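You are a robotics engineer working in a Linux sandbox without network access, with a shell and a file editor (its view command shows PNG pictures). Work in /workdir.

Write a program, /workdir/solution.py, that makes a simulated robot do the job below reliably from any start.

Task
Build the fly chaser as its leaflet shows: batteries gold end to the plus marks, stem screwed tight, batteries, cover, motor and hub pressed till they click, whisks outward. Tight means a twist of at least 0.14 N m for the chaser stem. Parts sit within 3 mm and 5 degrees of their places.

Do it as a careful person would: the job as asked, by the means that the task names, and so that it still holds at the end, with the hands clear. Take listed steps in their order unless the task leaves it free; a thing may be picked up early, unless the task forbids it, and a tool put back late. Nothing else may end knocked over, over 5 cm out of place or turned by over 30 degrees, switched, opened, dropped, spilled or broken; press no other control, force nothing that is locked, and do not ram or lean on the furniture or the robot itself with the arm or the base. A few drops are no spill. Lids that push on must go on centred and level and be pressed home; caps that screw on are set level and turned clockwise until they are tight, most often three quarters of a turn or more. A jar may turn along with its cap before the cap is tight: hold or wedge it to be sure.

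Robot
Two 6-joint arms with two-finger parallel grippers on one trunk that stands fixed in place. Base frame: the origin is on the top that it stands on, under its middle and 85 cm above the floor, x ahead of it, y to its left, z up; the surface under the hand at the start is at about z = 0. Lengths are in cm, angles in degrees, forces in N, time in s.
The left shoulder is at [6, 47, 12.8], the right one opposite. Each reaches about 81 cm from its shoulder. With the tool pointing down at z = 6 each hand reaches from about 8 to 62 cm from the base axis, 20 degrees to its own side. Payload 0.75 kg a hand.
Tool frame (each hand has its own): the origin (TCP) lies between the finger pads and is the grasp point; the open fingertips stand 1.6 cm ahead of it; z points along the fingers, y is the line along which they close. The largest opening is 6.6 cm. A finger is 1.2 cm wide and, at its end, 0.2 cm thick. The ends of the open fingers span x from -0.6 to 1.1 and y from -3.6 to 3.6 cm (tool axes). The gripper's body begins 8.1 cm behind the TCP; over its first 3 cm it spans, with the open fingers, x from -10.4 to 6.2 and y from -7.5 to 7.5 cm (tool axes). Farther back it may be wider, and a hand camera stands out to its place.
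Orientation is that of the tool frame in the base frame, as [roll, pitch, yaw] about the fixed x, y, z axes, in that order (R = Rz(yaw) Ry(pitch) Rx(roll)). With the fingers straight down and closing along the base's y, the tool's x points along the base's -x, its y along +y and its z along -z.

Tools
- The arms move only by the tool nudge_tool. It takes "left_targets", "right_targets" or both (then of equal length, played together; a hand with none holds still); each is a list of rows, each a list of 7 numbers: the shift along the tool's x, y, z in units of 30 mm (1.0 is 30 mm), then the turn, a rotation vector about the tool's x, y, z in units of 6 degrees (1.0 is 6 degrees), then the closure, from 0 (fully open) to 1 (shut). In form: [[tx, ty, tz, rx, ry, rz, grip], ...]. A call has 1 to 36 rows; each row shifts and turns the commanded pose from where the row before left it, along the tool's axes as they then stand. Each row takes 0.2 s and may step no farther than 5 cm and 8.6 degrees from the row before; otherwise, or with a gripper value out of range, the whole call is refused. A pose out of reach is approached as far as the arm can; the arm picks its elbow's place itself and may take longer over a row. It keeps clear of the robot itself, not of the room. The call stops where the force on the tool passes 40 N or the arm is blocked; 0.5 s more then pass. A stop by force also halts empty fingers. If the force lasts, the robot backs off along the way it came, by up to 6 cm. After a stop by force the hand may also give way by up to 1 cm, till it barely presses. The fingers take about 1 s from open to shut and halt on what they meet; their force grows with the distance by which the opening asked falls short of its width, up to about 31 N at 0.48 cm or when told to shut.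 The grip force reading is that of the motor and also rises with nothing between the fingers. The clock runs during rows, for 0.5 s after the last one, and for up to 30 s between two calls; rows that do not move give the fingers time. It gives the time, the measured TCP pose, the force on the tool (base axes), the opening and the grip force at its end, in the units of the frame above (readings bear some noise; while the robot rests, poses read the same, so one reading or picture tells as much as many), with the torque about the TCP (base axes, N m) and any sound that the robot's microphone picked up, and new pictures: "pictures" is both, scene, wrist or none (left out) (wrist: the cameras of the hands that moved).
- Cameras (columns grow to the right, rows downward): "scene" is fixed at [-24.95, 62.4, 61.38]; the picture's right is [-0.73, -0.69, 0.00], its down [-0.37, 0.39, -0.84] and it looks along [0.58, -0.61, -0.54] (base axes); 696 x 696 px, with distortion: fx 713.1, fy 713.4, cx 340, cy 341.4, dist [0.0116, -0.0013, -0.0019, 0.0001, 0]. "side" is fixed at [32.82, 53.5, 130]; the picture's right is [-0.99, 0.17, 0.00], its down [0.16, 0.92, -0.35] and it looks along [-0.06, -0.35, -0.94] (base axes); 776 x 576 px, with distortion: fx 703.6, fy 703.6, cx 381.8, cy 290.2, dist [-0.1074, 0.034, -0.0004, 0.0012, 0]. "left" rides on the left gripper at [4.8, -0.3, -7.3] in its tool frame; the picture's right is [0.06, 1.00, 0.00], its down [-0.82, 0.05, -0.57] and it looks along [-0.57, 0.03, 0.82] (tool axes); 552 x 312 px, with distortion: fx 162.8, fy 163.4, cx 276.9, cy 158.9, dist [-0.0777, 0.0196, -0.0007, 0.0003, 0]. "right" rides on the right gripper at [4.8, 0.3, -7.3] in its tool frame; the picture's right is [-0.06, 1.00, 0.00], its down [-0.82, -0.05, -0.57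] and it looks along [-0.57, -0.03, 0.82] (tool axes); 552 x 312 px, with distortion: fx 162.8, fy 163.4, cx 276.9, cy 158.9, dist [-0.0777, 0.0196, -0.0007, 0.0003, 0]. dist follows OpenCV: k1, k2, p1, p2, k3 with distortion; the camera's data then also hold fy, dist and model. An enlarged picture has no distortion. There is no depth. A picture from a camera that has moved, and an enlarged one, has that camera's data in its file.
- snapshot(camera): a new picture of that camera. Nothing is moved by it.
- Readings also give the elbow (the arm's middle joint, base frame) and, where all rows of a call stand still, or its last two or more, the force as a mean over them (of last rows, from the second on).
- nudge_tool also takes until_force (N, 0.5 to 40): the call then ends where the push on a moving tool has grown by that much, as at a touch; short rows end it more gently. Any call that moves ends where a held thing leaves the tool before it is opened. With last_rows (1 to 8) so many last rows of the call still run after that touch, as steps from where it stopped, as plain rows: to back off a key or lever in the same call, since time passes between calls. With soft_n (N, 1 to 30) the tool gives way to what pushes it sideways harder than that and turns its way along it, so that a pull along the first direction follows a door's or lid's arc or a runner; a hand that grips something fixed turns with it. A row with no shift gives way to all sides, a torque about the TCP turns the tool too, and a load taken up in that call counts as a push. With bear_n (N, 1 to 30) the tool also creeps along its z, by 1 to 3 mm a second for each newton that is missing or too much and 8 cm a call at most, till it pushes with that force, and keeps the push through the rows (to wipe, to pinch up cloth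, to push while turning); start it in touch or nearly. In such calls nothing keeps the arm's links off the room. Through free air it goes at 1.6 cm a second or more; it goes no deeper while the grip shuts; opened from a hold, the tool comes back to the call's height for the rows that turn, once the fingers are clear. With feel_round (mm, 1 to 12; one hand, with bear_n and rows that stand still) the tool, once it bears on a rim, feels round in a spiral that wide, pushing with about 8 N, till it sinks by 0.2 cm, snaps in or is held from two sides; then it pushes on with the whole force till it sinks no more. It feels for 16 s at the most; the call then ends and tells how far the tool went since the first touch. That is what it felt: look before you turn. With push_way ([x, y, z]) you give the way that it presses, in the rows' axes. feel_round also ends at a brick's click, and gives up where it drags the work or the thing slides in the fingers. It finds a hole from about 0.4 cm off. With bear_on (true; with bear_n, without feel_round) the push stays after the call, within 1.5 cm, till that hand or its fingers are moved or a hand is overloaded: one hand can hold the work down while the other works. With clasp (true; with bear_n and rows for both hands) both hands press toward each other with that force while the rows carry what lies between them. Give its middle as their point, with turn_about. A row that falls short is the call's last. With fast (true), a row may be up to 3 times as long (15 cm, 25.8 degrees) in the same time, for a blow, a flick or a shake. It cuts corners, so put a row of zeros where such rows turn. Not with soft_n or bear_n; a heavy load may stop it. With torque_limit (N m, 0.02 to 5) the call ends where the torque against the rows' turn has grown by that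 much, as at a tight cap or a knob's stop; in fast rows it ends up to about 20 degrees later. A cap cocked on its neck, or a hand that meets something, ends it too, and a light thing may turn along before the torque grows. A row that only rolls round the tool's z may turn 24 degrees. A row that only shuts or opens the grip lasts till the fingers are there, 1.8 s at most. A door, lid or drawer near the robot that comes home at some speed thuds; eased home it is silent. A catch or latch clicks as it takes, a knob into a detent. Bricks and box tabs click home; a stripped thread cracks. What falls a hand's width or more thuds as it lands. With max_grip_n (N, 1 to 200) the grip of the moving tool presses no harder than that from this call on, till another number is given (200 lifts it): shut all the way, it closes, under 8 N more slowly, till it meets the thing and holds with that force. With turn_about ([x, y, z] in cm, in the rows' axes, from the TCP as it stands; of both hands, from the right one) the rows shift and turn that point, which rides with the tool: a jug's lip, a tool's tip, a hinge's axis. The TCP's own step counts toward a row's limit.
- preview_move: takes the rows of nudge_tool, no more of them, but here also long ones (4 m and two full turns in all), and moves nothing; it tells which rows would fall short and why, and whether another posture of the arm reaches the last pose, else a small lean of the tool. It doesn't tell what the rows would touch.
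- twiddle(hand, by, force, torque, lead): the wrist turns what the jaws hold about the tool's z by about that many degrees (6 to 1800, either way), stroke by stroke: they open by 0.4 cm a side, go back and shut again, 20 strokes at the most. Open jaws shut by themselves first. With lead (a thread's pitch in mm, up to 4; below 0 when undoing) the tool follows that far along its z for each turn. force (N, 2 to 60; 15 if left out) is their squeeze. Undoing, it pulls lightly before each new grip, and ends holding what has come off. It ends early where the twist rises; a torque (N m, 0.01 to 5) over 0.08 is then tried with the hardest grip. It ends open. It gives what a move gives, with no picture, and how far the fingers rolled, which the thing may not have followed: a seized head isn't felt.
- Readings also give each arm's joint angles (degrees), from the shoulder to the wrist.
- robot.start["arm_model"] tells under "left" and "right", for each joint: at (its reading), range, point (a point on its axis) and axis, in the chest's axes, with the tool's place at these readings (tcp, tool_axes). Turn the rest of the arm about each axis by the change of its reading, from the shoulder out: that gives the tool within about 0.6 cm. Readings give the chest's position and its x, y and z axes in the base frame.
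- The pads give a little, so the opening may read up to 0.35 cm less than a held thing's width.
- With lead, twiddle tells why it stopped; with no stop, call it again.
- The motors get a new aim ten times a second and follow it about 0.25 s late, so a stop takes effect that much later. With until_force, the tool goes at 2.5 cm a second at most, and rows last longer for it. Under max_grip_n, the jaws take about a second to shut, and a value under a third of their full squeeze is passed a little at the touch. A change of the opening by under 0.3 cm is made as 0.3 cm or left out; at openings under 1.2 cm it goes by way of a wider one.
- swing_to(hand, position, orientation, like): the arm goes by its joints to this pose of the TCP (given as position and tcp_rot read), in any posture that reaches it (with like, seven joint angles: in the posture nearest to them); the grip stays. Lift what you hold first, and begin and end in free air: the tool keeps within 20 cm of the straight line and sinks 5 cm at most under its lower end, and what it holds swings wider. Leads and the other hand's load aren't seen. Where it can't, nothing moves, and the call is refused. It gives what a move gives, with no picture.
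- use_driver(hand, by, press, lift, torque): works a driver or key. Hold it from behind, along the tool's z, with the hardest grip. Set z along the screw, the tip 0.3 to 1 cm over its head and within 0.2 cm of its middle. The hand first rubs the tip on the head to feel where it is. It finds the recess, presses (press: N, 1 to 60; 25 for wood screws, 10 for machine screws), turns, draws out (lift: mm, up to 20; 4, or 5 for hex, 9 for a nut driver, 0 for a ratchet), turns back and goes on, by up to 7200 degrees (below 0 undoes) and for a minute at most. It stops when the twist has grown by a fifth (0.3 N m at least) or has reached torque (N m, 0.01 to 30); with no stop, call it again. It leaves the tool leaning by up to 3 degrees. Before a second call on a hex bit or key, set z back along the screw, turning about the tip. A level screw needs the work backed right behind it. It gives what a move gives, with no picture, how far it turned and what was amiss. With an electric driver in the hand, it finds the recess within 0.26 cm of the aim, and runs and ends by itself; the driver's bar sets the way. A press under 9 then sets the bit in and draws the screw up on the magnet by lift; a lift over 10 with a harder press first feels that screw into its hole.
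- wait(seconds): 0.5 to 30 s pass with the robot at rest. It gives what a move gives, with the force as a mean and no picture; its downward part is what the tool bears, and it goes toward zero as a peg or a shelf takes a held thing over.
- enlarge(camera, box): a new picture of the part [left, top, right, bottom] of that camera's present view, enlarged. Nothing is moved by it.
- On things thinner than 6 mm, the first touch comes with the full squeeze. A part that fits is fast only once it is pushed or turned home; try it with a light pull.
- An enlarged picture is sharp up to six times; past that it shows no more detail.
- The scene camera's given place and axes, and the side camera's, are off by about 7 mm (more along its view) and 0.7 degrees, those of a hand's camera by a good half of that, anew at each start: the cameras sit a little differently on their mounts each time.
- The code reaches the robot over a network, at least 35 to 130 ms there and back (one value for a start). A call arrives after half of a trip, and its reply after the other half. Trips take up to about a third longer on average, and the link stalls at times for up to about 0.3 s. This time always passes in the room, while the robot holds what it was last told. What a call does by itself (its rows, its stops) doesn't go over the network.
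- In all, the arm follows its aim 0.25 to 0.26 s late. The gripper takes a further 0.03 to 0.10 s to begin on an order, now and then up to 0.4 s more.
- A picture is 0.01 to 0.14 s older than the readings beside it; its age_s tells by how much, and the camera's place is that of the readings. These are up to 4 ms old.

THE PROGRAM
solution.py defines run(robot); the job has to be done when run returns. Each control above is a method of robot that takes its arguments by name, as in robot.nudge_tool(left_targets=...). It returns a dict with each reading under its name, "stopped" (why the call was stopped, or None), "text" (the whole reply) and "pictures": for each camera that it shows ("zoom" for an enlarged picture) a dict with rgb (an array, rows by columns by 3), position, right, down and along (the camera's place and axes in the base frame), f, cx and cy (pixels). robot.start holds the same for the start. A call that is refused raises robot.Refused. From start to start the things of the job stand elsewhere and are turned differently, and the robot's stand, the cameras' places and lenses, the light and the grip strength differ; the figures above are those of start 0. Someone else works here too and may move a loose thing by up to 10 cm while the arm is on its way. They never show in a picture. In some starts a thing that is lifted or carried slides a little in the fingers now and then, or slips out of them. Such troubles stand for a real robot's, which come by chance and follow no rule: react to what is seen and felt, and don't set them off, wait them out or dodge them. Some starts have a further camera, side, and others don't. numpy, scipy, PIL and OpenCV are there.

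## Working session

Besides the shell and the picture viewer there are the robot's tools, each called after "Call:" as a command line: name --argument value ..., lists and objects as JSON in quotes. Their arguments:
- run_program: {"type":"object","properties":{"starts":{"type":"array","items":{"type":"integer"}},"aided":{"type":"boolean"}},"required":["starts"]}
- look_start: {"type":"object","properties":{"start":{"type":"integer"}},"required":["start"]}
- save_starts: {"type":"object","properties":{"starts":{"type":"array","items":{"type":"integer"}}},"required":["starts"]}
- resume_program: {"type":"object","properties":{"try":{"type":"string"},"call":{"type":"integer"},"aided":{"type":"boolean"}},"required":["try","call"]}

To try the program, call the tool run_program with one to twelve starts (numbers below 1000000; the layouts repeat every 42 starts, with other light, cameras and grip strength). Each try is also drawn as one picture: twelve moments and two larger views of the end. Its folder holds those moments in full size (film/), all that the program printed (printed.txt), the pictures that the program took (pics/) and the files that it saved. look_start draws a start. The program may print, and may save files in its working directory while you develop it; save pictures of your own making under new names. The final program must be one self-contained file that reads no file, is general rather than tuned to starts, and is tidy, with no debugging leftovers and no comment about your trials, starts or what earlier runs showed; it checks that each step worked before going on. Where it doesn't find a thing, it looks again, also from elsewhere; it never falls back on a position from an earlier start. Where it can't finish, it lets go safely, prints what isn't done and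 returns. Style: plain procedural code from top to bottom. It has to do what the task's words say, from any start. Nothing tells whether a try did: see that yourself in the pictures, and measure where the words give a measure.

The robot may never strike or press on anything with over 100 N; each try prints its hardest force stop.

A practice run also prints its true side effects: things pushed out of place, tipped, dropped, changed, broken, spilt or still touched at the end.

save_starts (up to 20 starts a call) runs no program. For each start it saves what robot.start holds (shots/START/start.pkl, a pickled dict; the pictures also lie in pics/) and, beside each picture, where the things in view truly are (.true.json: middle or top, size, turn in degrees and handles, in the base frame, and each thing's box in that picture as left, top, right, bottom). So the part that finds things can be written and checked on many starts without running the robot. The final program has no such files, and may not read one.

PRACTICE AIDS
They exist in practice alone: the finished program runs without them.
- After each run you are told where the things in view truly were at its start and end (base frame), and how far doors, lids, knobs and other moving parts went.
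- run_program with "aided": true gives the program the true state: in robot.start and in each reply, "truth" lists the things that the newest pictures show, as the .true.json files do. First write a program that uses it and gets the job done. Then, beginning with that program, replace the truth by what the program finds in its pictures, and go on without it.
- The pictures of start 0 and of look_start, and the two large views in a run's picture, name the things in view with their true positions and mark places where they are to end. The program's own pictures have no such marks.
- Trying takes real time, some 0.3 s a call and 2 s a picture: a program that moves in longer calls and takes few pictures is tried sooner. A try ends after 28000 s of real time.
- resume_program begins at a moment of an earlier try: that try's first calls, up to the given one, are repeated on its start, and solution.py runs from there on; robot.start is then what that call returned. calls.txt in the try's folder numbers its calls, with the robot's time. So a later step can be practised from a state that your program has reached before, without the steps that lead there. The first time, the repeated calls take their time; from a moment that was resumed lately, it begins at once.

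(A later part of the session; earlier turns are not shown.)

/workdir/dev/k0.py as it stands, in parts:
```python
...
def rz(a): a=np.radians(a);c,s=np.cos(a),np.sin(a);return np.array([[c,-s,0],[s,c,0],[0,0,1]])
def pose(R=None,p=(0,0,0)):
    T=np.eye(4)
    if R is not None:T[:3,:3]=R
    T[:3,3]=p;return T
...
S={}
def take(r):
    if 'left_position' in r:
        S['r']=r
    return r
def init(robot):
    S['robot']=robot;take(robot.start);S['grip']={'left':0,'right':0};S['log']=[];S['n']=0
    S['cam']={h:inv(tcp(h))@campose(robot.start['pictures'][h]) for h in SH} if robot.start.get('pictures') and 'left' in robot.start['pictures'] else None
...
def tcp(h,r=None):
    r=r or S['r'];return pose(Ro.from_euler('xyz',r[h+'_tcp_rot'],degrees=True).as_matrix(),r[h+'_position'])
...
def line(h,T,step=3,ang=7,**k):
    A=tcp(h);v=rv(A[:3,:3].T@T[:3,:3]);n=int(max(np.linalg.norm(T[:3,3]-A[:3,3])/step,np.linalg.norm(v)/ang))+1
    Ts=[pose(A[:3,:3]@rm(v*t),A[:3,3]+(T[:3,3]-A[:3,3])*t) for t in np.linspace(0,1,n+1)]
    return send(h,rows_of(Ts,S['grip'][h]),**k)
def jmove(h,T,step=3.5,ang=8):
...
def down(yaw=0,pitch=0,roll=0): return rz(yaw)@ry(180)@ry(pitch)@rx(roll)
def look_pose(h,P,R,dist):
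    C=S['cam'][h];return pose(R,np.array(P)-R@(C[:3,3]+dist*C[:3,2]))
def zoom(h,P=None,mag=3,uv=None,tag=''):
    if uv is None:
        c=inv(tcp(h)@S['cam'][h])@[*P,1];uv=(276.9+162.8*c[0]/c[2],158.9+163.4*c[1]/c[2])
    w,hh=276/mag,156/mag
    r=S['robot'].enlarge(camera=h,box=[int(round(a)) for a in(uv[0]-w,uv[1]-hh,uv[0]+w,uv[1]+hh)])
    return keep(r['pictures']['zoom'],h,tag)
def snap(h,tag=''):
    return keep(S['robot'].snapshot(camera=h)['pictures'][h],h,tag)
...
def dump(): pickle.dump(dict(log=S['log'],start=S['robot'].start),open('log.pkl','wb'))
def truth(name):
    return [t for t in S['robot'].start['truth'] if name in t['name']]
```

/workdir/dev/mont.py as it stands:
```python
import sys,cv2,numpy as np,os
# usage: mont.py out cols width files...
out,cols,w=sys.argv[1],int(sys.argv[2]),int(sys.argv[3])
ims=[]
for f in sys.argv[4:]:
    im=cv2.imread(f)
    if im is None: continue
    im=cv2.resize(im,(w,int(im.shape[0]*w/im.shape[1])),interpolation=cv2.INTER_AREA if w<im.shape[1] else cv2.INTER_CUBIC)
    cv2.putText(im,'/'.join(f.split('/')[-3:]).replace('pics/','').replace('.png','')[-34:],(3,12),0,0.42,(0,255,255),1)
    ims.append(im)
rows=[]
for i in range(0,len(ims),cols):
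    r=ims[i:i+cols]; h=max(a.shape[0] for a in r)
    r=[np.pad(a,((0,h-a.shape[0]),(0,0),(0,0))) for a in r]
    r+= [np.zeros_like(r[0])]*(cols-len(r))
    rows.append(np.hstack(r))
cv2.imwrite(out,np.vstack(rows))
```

View /tmp/m.png

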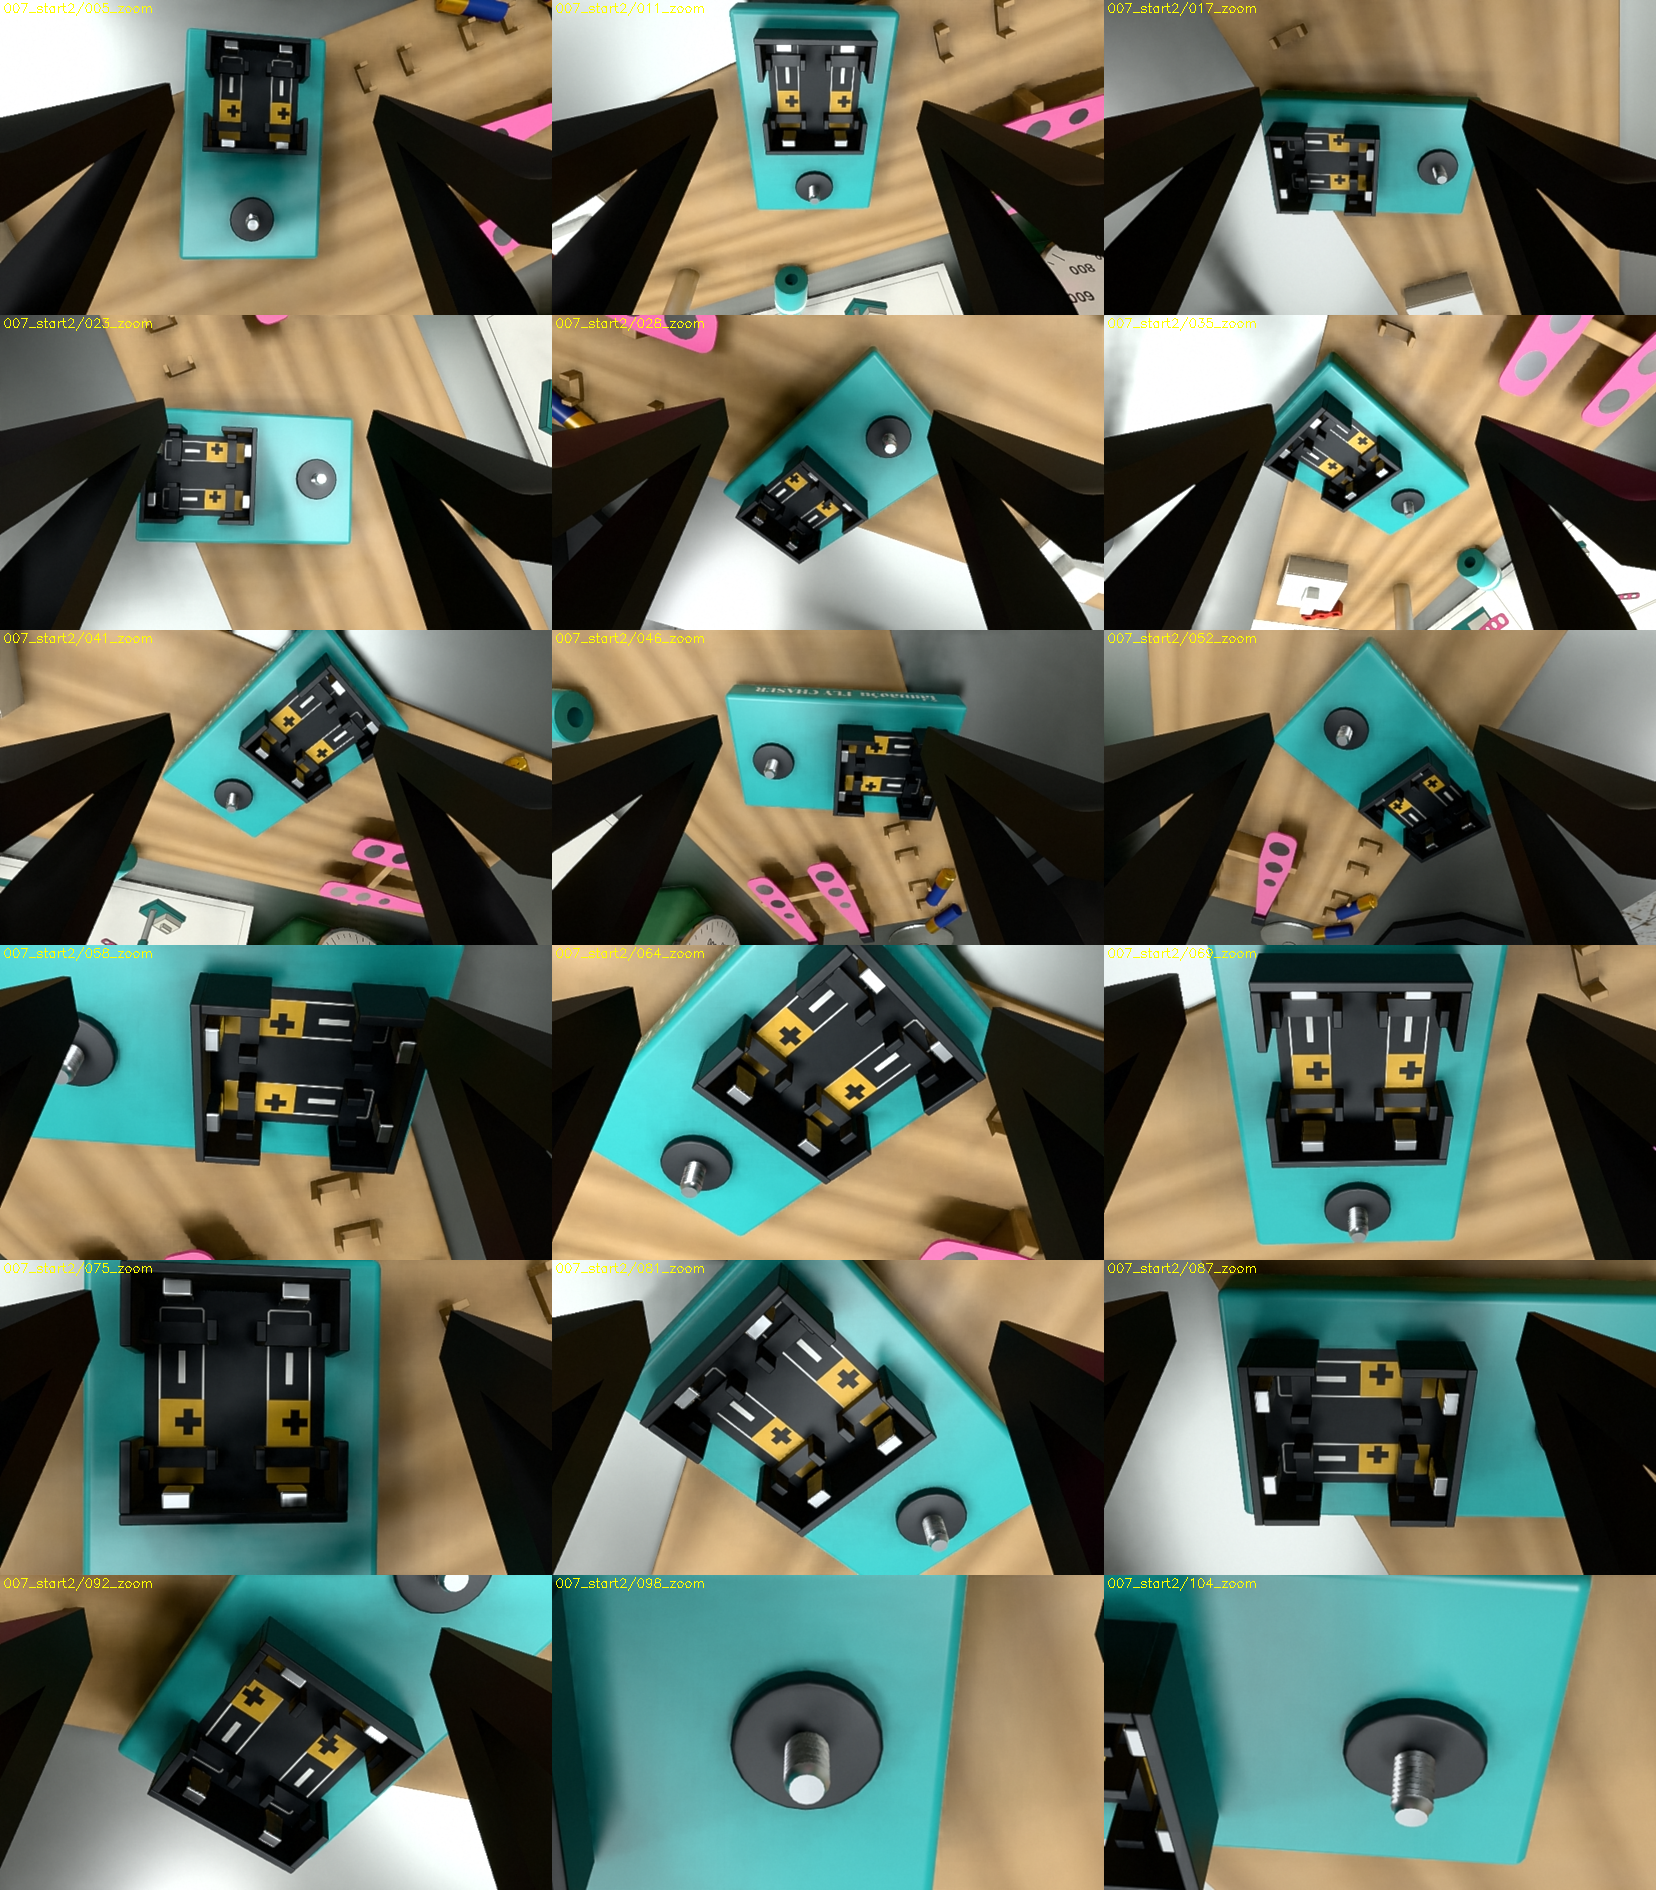

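```bash
cd /workdir; R=runs/007_start2; python3 dev/mont.py /tmp/m.png 3 552 $(ls $R/pics/*zoom.png | tail -7) $(ls $R/pics/*left.png | tail -2)
cat > solution.py <<'E'
import sys; sys.path.insert(0,'/workdir/dev')
from k0 import *
def tour(h,P,tag,views,mags):
    for yaw,pitch,dist in views:
        T=look_pose(h,P,down(yaw,pitch),dist)
        if T[2,3]<P[2]+4: continue
        if jmove(h,T) is None: continue
        take(S['robot'].wait(seconds=0.5))
        p=snap(h,tag)
        for m in mags: zoom(h,P,m,tag=tag)
def up(h,d=10): line(h,pose(tcp(h)[:3,:3],tcp(h)[:3,3]+[0,0,d]))
def run(robot):
    init(robot)
    T={t['name']:t for t in robot.start['truth']}
    print(T['red rotor hub'],T['motor head'],truth('whisk'))
    h='right'
    P=np.array(T['red rotor hub']['centre'])
    tour(h,P,'hub',[(0,0,15),(0,30,15),(0,-20,17),(-60,-20,17),(-60,0,15),(60,0,15),(60,-20,17)],[5])
    up(h)
    P=np.array(T['motor head']['centre'])
    tour(h,P,'motor',[(0,0,17),(0,-20,19),(30,-20,19),(60,0,17),(60,30,17)],[4])
    up(h)
    jmove(h,pose(down(0),[30,-35,25]))
    h='left'
    for w in truth('whisk'):
        P=np.array(w['centre'])
        tour(h,P,'whisk',[(0,0,19),(0,-20,20),(0,30,19)],[2])
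        a=rz(w['yaw'])@[1,0,0]
        tour(h,P-6.5*a,'plug',[(0,0,15),(0,-20,17),(-60,-20,17),(-60,0,15),(50,0,15),(0,30,15)],[5])
        up(h)
    dump()
E
```

```text
(no output)
```

View /tmp/m.png

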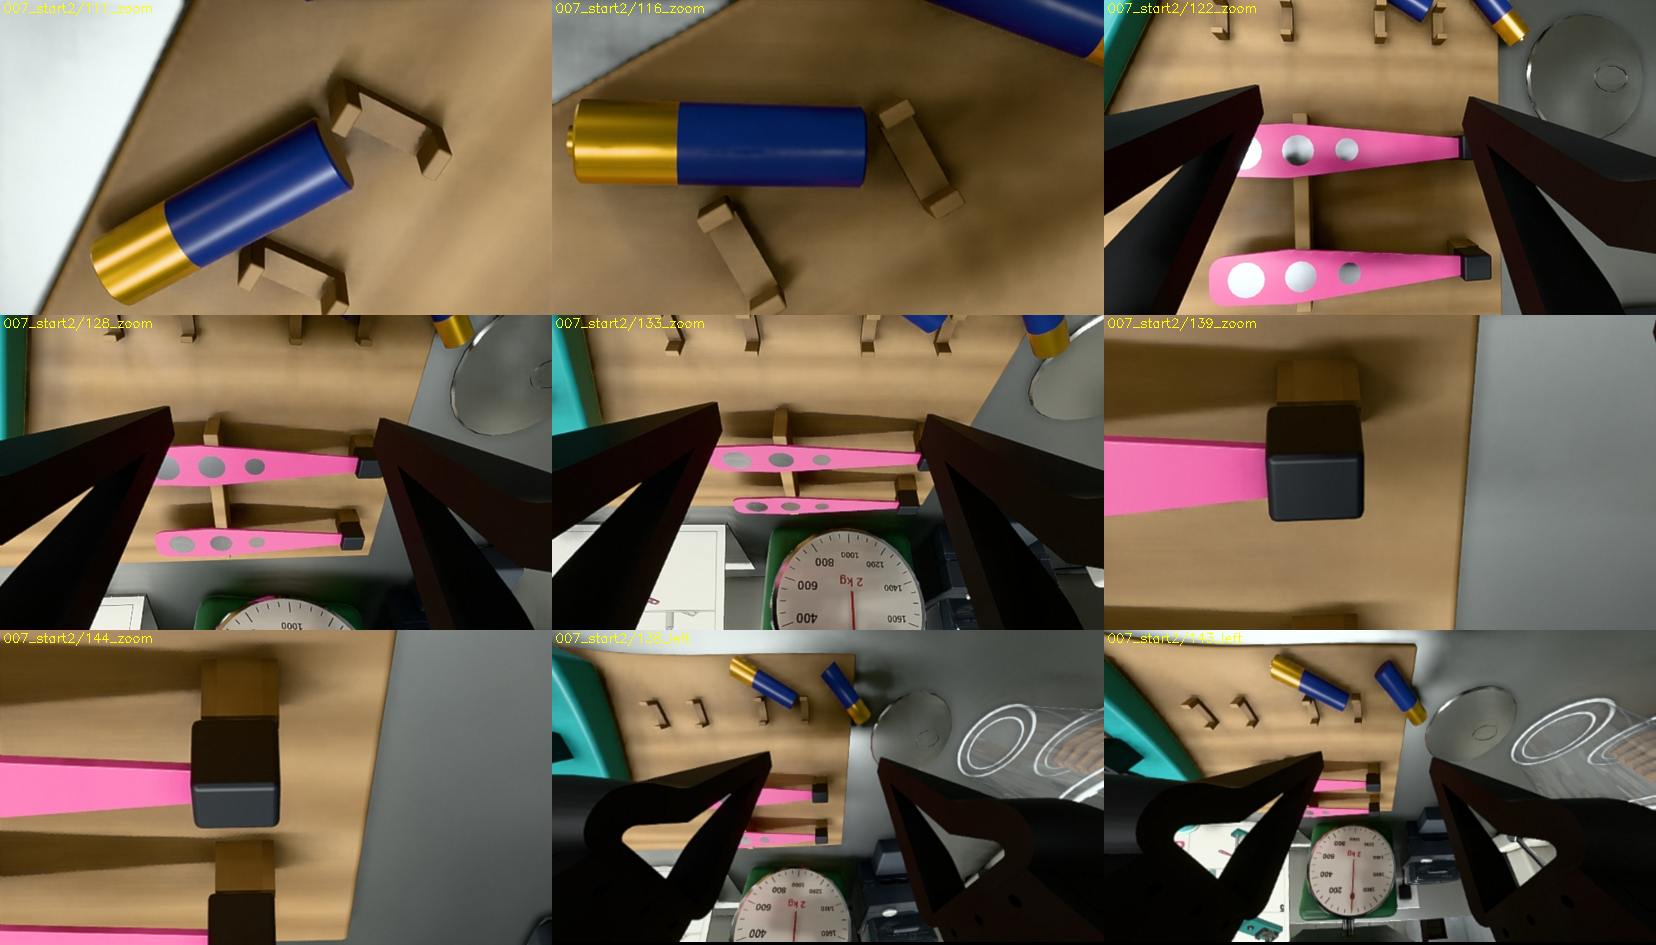

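Call:
run_program --starts '[10,40]' --aided true

```text
start 10: the program ran to its end; ended at 106 s after 125 calls; force stops 2, the hardest at 52 N; side effects: none; picture: runs/008_start10/film.png
truly, at the start (base frame, cm): fly chaser base middle [28.2, 4.3, 2.9], turned -71.0 degrees; pink fly whisk middle [42.4, 23.7, 1.2], turned -105.0 degrees; pink fly whisk middle [30.1, 26.5, 2.4], turned -76.0 degrees; chaser battery middle [22.0, 34.4, 1.5], turned -77.0 degrees; chaser battery middle [11.0, 33.4, 0.7], turned -86.0 degrees; battery cover middle [15.0, -11.5, 2.7], turned 56.0 degrees; chaser stem middle [32.7, -9.0, 7.5], turned 90.0 degrees; motor head middle [35.3, -18.0, 2.4], turned -136.0 degrees; red rotor hub middle [18.7, -24.6, 1.6], turned -47.0 degrees; market dial scale pan middle [58.4, 29.7, 20.3], slid to -0.0 (shut 0.0, open 1.6); label printer print button middle [46.0, 44.5, 7.8], slid to -0.0 (shut 0.0, open 0.2); market dial scale middle [58.0, 29.7, 8.5], turned -95.0 degrees; label printer roll cover middle [53.3, 47.0, 10.4], turned to -0.0 degrees (shut 0.0, open 100.0); small parts board middle [27.2, 6.0, 1.6], turned -90.0 degrees; fly chaser leaflet middle [53.5, -2.4, 13.3], turned -89.0 degrees; cookie can lid middle [21.5, 43.5, 0.2], turned 90.0 degrees
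truly, at the end (base frame, cm): fly chaser base middle [28.2, 4.3, 2.9], turned -71.0 degrees; pink fly whisk middle [42.4, 23.7, 1.2], turned -105.0 degrees; pink fly whisk middle [30.1, 26.5, 2.4], turned -76.0 degrees; chaser battery middle [22.0, 34.4, 1.5], turned -77.0 degrees; chaser battery middle [11.0, 33.4, 0.7], turned -86.0 degrees; battery cover middle [15.0, -11.5, 2.7], turned 56.0 degrees; chaser stem middle [32.7, -9.0, 7.5], turned 90.0 degrees; motor head middle [35.3, -18.0, 2.4], turned -136.0 degrees; red rotor hub middle [18.7, -24.6, 1.6], turned -47.0 degrees; cookie can lid middle [21.5, 43.5, 0.2], turned 90.0 degrees; impulse bag sealer press arm middle [50.0, -41.4, 13.2], turned to -24.0 degrees (shut -24.0, open 0.0); order card middle [23.0, -32.0, 0.0], turned -90.0 degrees; empty cookie can middle [22.0, 54.0, 5.0], turned 90.0 degrees; wafer rolls bag middle [26.9, -48.9, 1.3]; label printer roll cover middle [53.3, 47.0, 10.4], turned to -0.0 degrees (shut 0.0, open 100.0); label printer middle [48.3, 47.0, 5.1], turned -90.0 degrees
truly, parts that move: market dial scale pan slides from 0 (shut) to 16 (open) mm: -0 at the start, -0 to 0.1 on the way, 0.1 at the end; label printer print button slides from 0 (shut) to 2 (open) mm: -0 at the start, -0 to -0 on the way, -0 at the end; label printer roll cover turns from 0 (shut) to 100 (open) degrees: -0 at the start, -0 to -0 on the way, -0 at the end; impulse bag sealer press arm turns from -24 (shut) to 0 (open) degrees: -24 at the start, -24 to -24 on the way, -24 at the end
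{'name': 'red rotor hub', 'centre': [18.7, -24.6, 1.6], 'size': [5.4, 1.8, 1.6], 'yaw': -47.0, 'tilt': 0, 'foot_top_z': [0.8, 2.4]} {'name': 'motor head', 'centre': [35.3, -18.0, 2.4], 'size': [3.4, 3.4, 5.7], 'yaw': -136.0, 'tilt': 90, 'foot_top_z': [0.4, 4.5]} [{'name': 'pink fly whisk', 'centre': [42.4, 23.7, 1.2], 'size': [14.7, 2.8, 2.8], 'yaw': -105.0, 'tilt': 178, 'foot_top_z': [-0.5, 2.9]}, {'name': 'pink fly whisk', 'centre': [30.1, 26.5, 2.4], 'size': [14.7, 2.8, 2.8], 'yaw': -76.0, 'tilt': 0, 'foot_top_z': [1.0, 3.8]}]
stopped stopped in row 8 (left hand): the force on the tool passed its limit at 52 N (the readings are from after the stop); the commanded pose is now the measured one
stopped stopped in row 4 (left hand): the force on the tool passed its limit at 47 N (the readings are from after the stop); the commanded pose is now the measured one

start 40: the program ran to its end; ended at 99 s after 125 calls; force stops 0; side effects: none; picture: runs/008_start40/film.png
truly, at the start (base frame, cm): fly chaser base middle [22.4, 10.7, 2.8], turned -10.0 degrees; pink fly whisk middle [32.2, 27.4, 2.4], turned -90.0 degrees; pink fly whisk middle [41.1, 21.3, 2.0], turned 91.0 degrees; chaser battery middle [26.7, 36.0, 1.5], turned -78.0 degrees; chaser battery middle [24.6, 22.0, 1.9], turned -90.0 degrees; battery cover middle [28.9, -9.3, 2.8], turned -3.0 degrees; chaser stem middle [37.7, -9.0, 7.5], turned 90.0 degrees; motor head middle [39.4, -22.9, 2.4], turned -166.0 degrees; red rotor hub middle [27.8, -27.3, 1.0], turned 165.0 degrees; market dial scale pan middle [56.9, 29.7, 20.3], slid to 0.0 (shut 0.0, open 1.6); market dial scale middle [56.6, 29.7, 8.5], turned -84.0 degrees; small parts board middle [32.2, 6.0, 1.6],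 turned -90.0 degrees; label printer print button middle [51.0, 44.5, 7.8], slid to -0.0 (shut 0.0, open 0.2); cookie can lid middle [26.5, 43.5, 0.2], turned 90.0 degrees; fly chaser leaflet middle [58.8, -4.8, 13.3], turned -90.0 degrees; label printer roll cover middle [58.3, 47.0, 10.4], turned to -0.0 degrees (shut 0.0, open 100.0)
truly, at the end (base frame, cm): fly chaser base middle [22.4, 10.7, 2.8], turned -10.0 degrees; pink fly whisk middle [32.2, 27.4, 2.4], turned -90.0 degrees; pink fly whisk middle [41.1, 21.3, 2.0], turned 91.0 degrees; chaser battery middle [26.7, 36.0, 1.5], turned -78.0 degrees; chaser battery middle [24.6, 22.0, 1.9], turned -90.0 degrees; battery cover middle [28.9, -9.3, 2.8], turned -3.0 degrees; chaser stem middle [37.7, -9.0, 7.5], turned 90.0 degrees; motor head middle [39.4, -22.9, 2.4], turned -166.0 degrees; red rotor hub middle [27.8, -27.3, 1.0], turned 165.0 degrees; small parts board middle [32.2, 6.0, 1.6], turned -90.0 degrees; market dial scale pan middle [60.0, 29.9, 20.3], slid to -0.0 (shut 0.0, open 1.6); order card middle [28.0, -32.0, 0.0], turned -90.0 degrees; market dial scale middle [59.7, 29.8, 8.5], turned -74.0 degrees; fly chaser leaflet middle [58.8, -4.8, 13.3], turned -90.0 degrees; wafer rolls bag middle [32.0, -48.9, 1.3]; impulse bag sealer press arm middle [55.0, -41.4, 13.2], turned to -24.0 degrees (shut -24.0, open 0.0)
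truly, parts that move: market dial scale pan slides from 0 (shut) to 16 (open) mm: 0 at the start, -0.5 to 0 on the way, -0 at the end; label printer print button slides from 0 (shut) to 2 (open) mm: -0 at the start, -0 to -0 on the way, -0 at the end; label printer roll cover turns from 0 (shut) to 100 (open) degrees: -0 at the start, -0 to -0 on the way, -0 at the end; impulse bag sealer press arm turns from -24 (shut) to 0 (open) degrees: -24 at the start, -24 to -24 on the way, -24 at the end
{'name': 'red rotor hub', 'centre': [27.8, -27.3, 1.0], 'size': [5.4, 1.8, 1.6], 'yaw': 165.0, 'tilt': 90, 'foot_top_z': [-0.1, 2.1]} {'name': 'motor head', 'centre': [39.4, -22.9, 2.4], 'size': [3.4, 3.4, 5.7], 'yaw': -166.0, 'tilt': 90, 'foot_top_z': [0.4, 4.5]} [{'name': 'pink fly whisk', 'centre': [32.2, 27.4, 2.4], 'size': [14.7, 2.8, 2.8], 'yaw': -90.0, 'tilt': 0, 'foot_top_z': [1.0, 3.8]}, {'name': 'pink fly whisk', 'centre': [41.1, 21.3, 2.0], 'size': [14.7, 2.8, 2.8], 'yaw': 91.0, 'tilt': 90, 'foot_top_z': [0.1, 3.9]}]
```

```bash
cd /workdir; ls -d runs/*
```

```text
runs/004_start2
runs/005_start22
runs/006_start2
runs/007_start2
runs/008_start10
runs/008_start40
```

```bash
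cd /workdir; R=runs/008_start10; python3 dev/mont.py /tmp/m.png 4 414 $(ls $R/pics/*zoom.png | head -21); R=runs/008_start40; python3 dev/mont.py /tmp/m2.png 4 414 $(ls $R/pics/*zoom.png | head -7) $(ls $R/pics/*zoom.png | tail -9)
```

```text
(no output)
```

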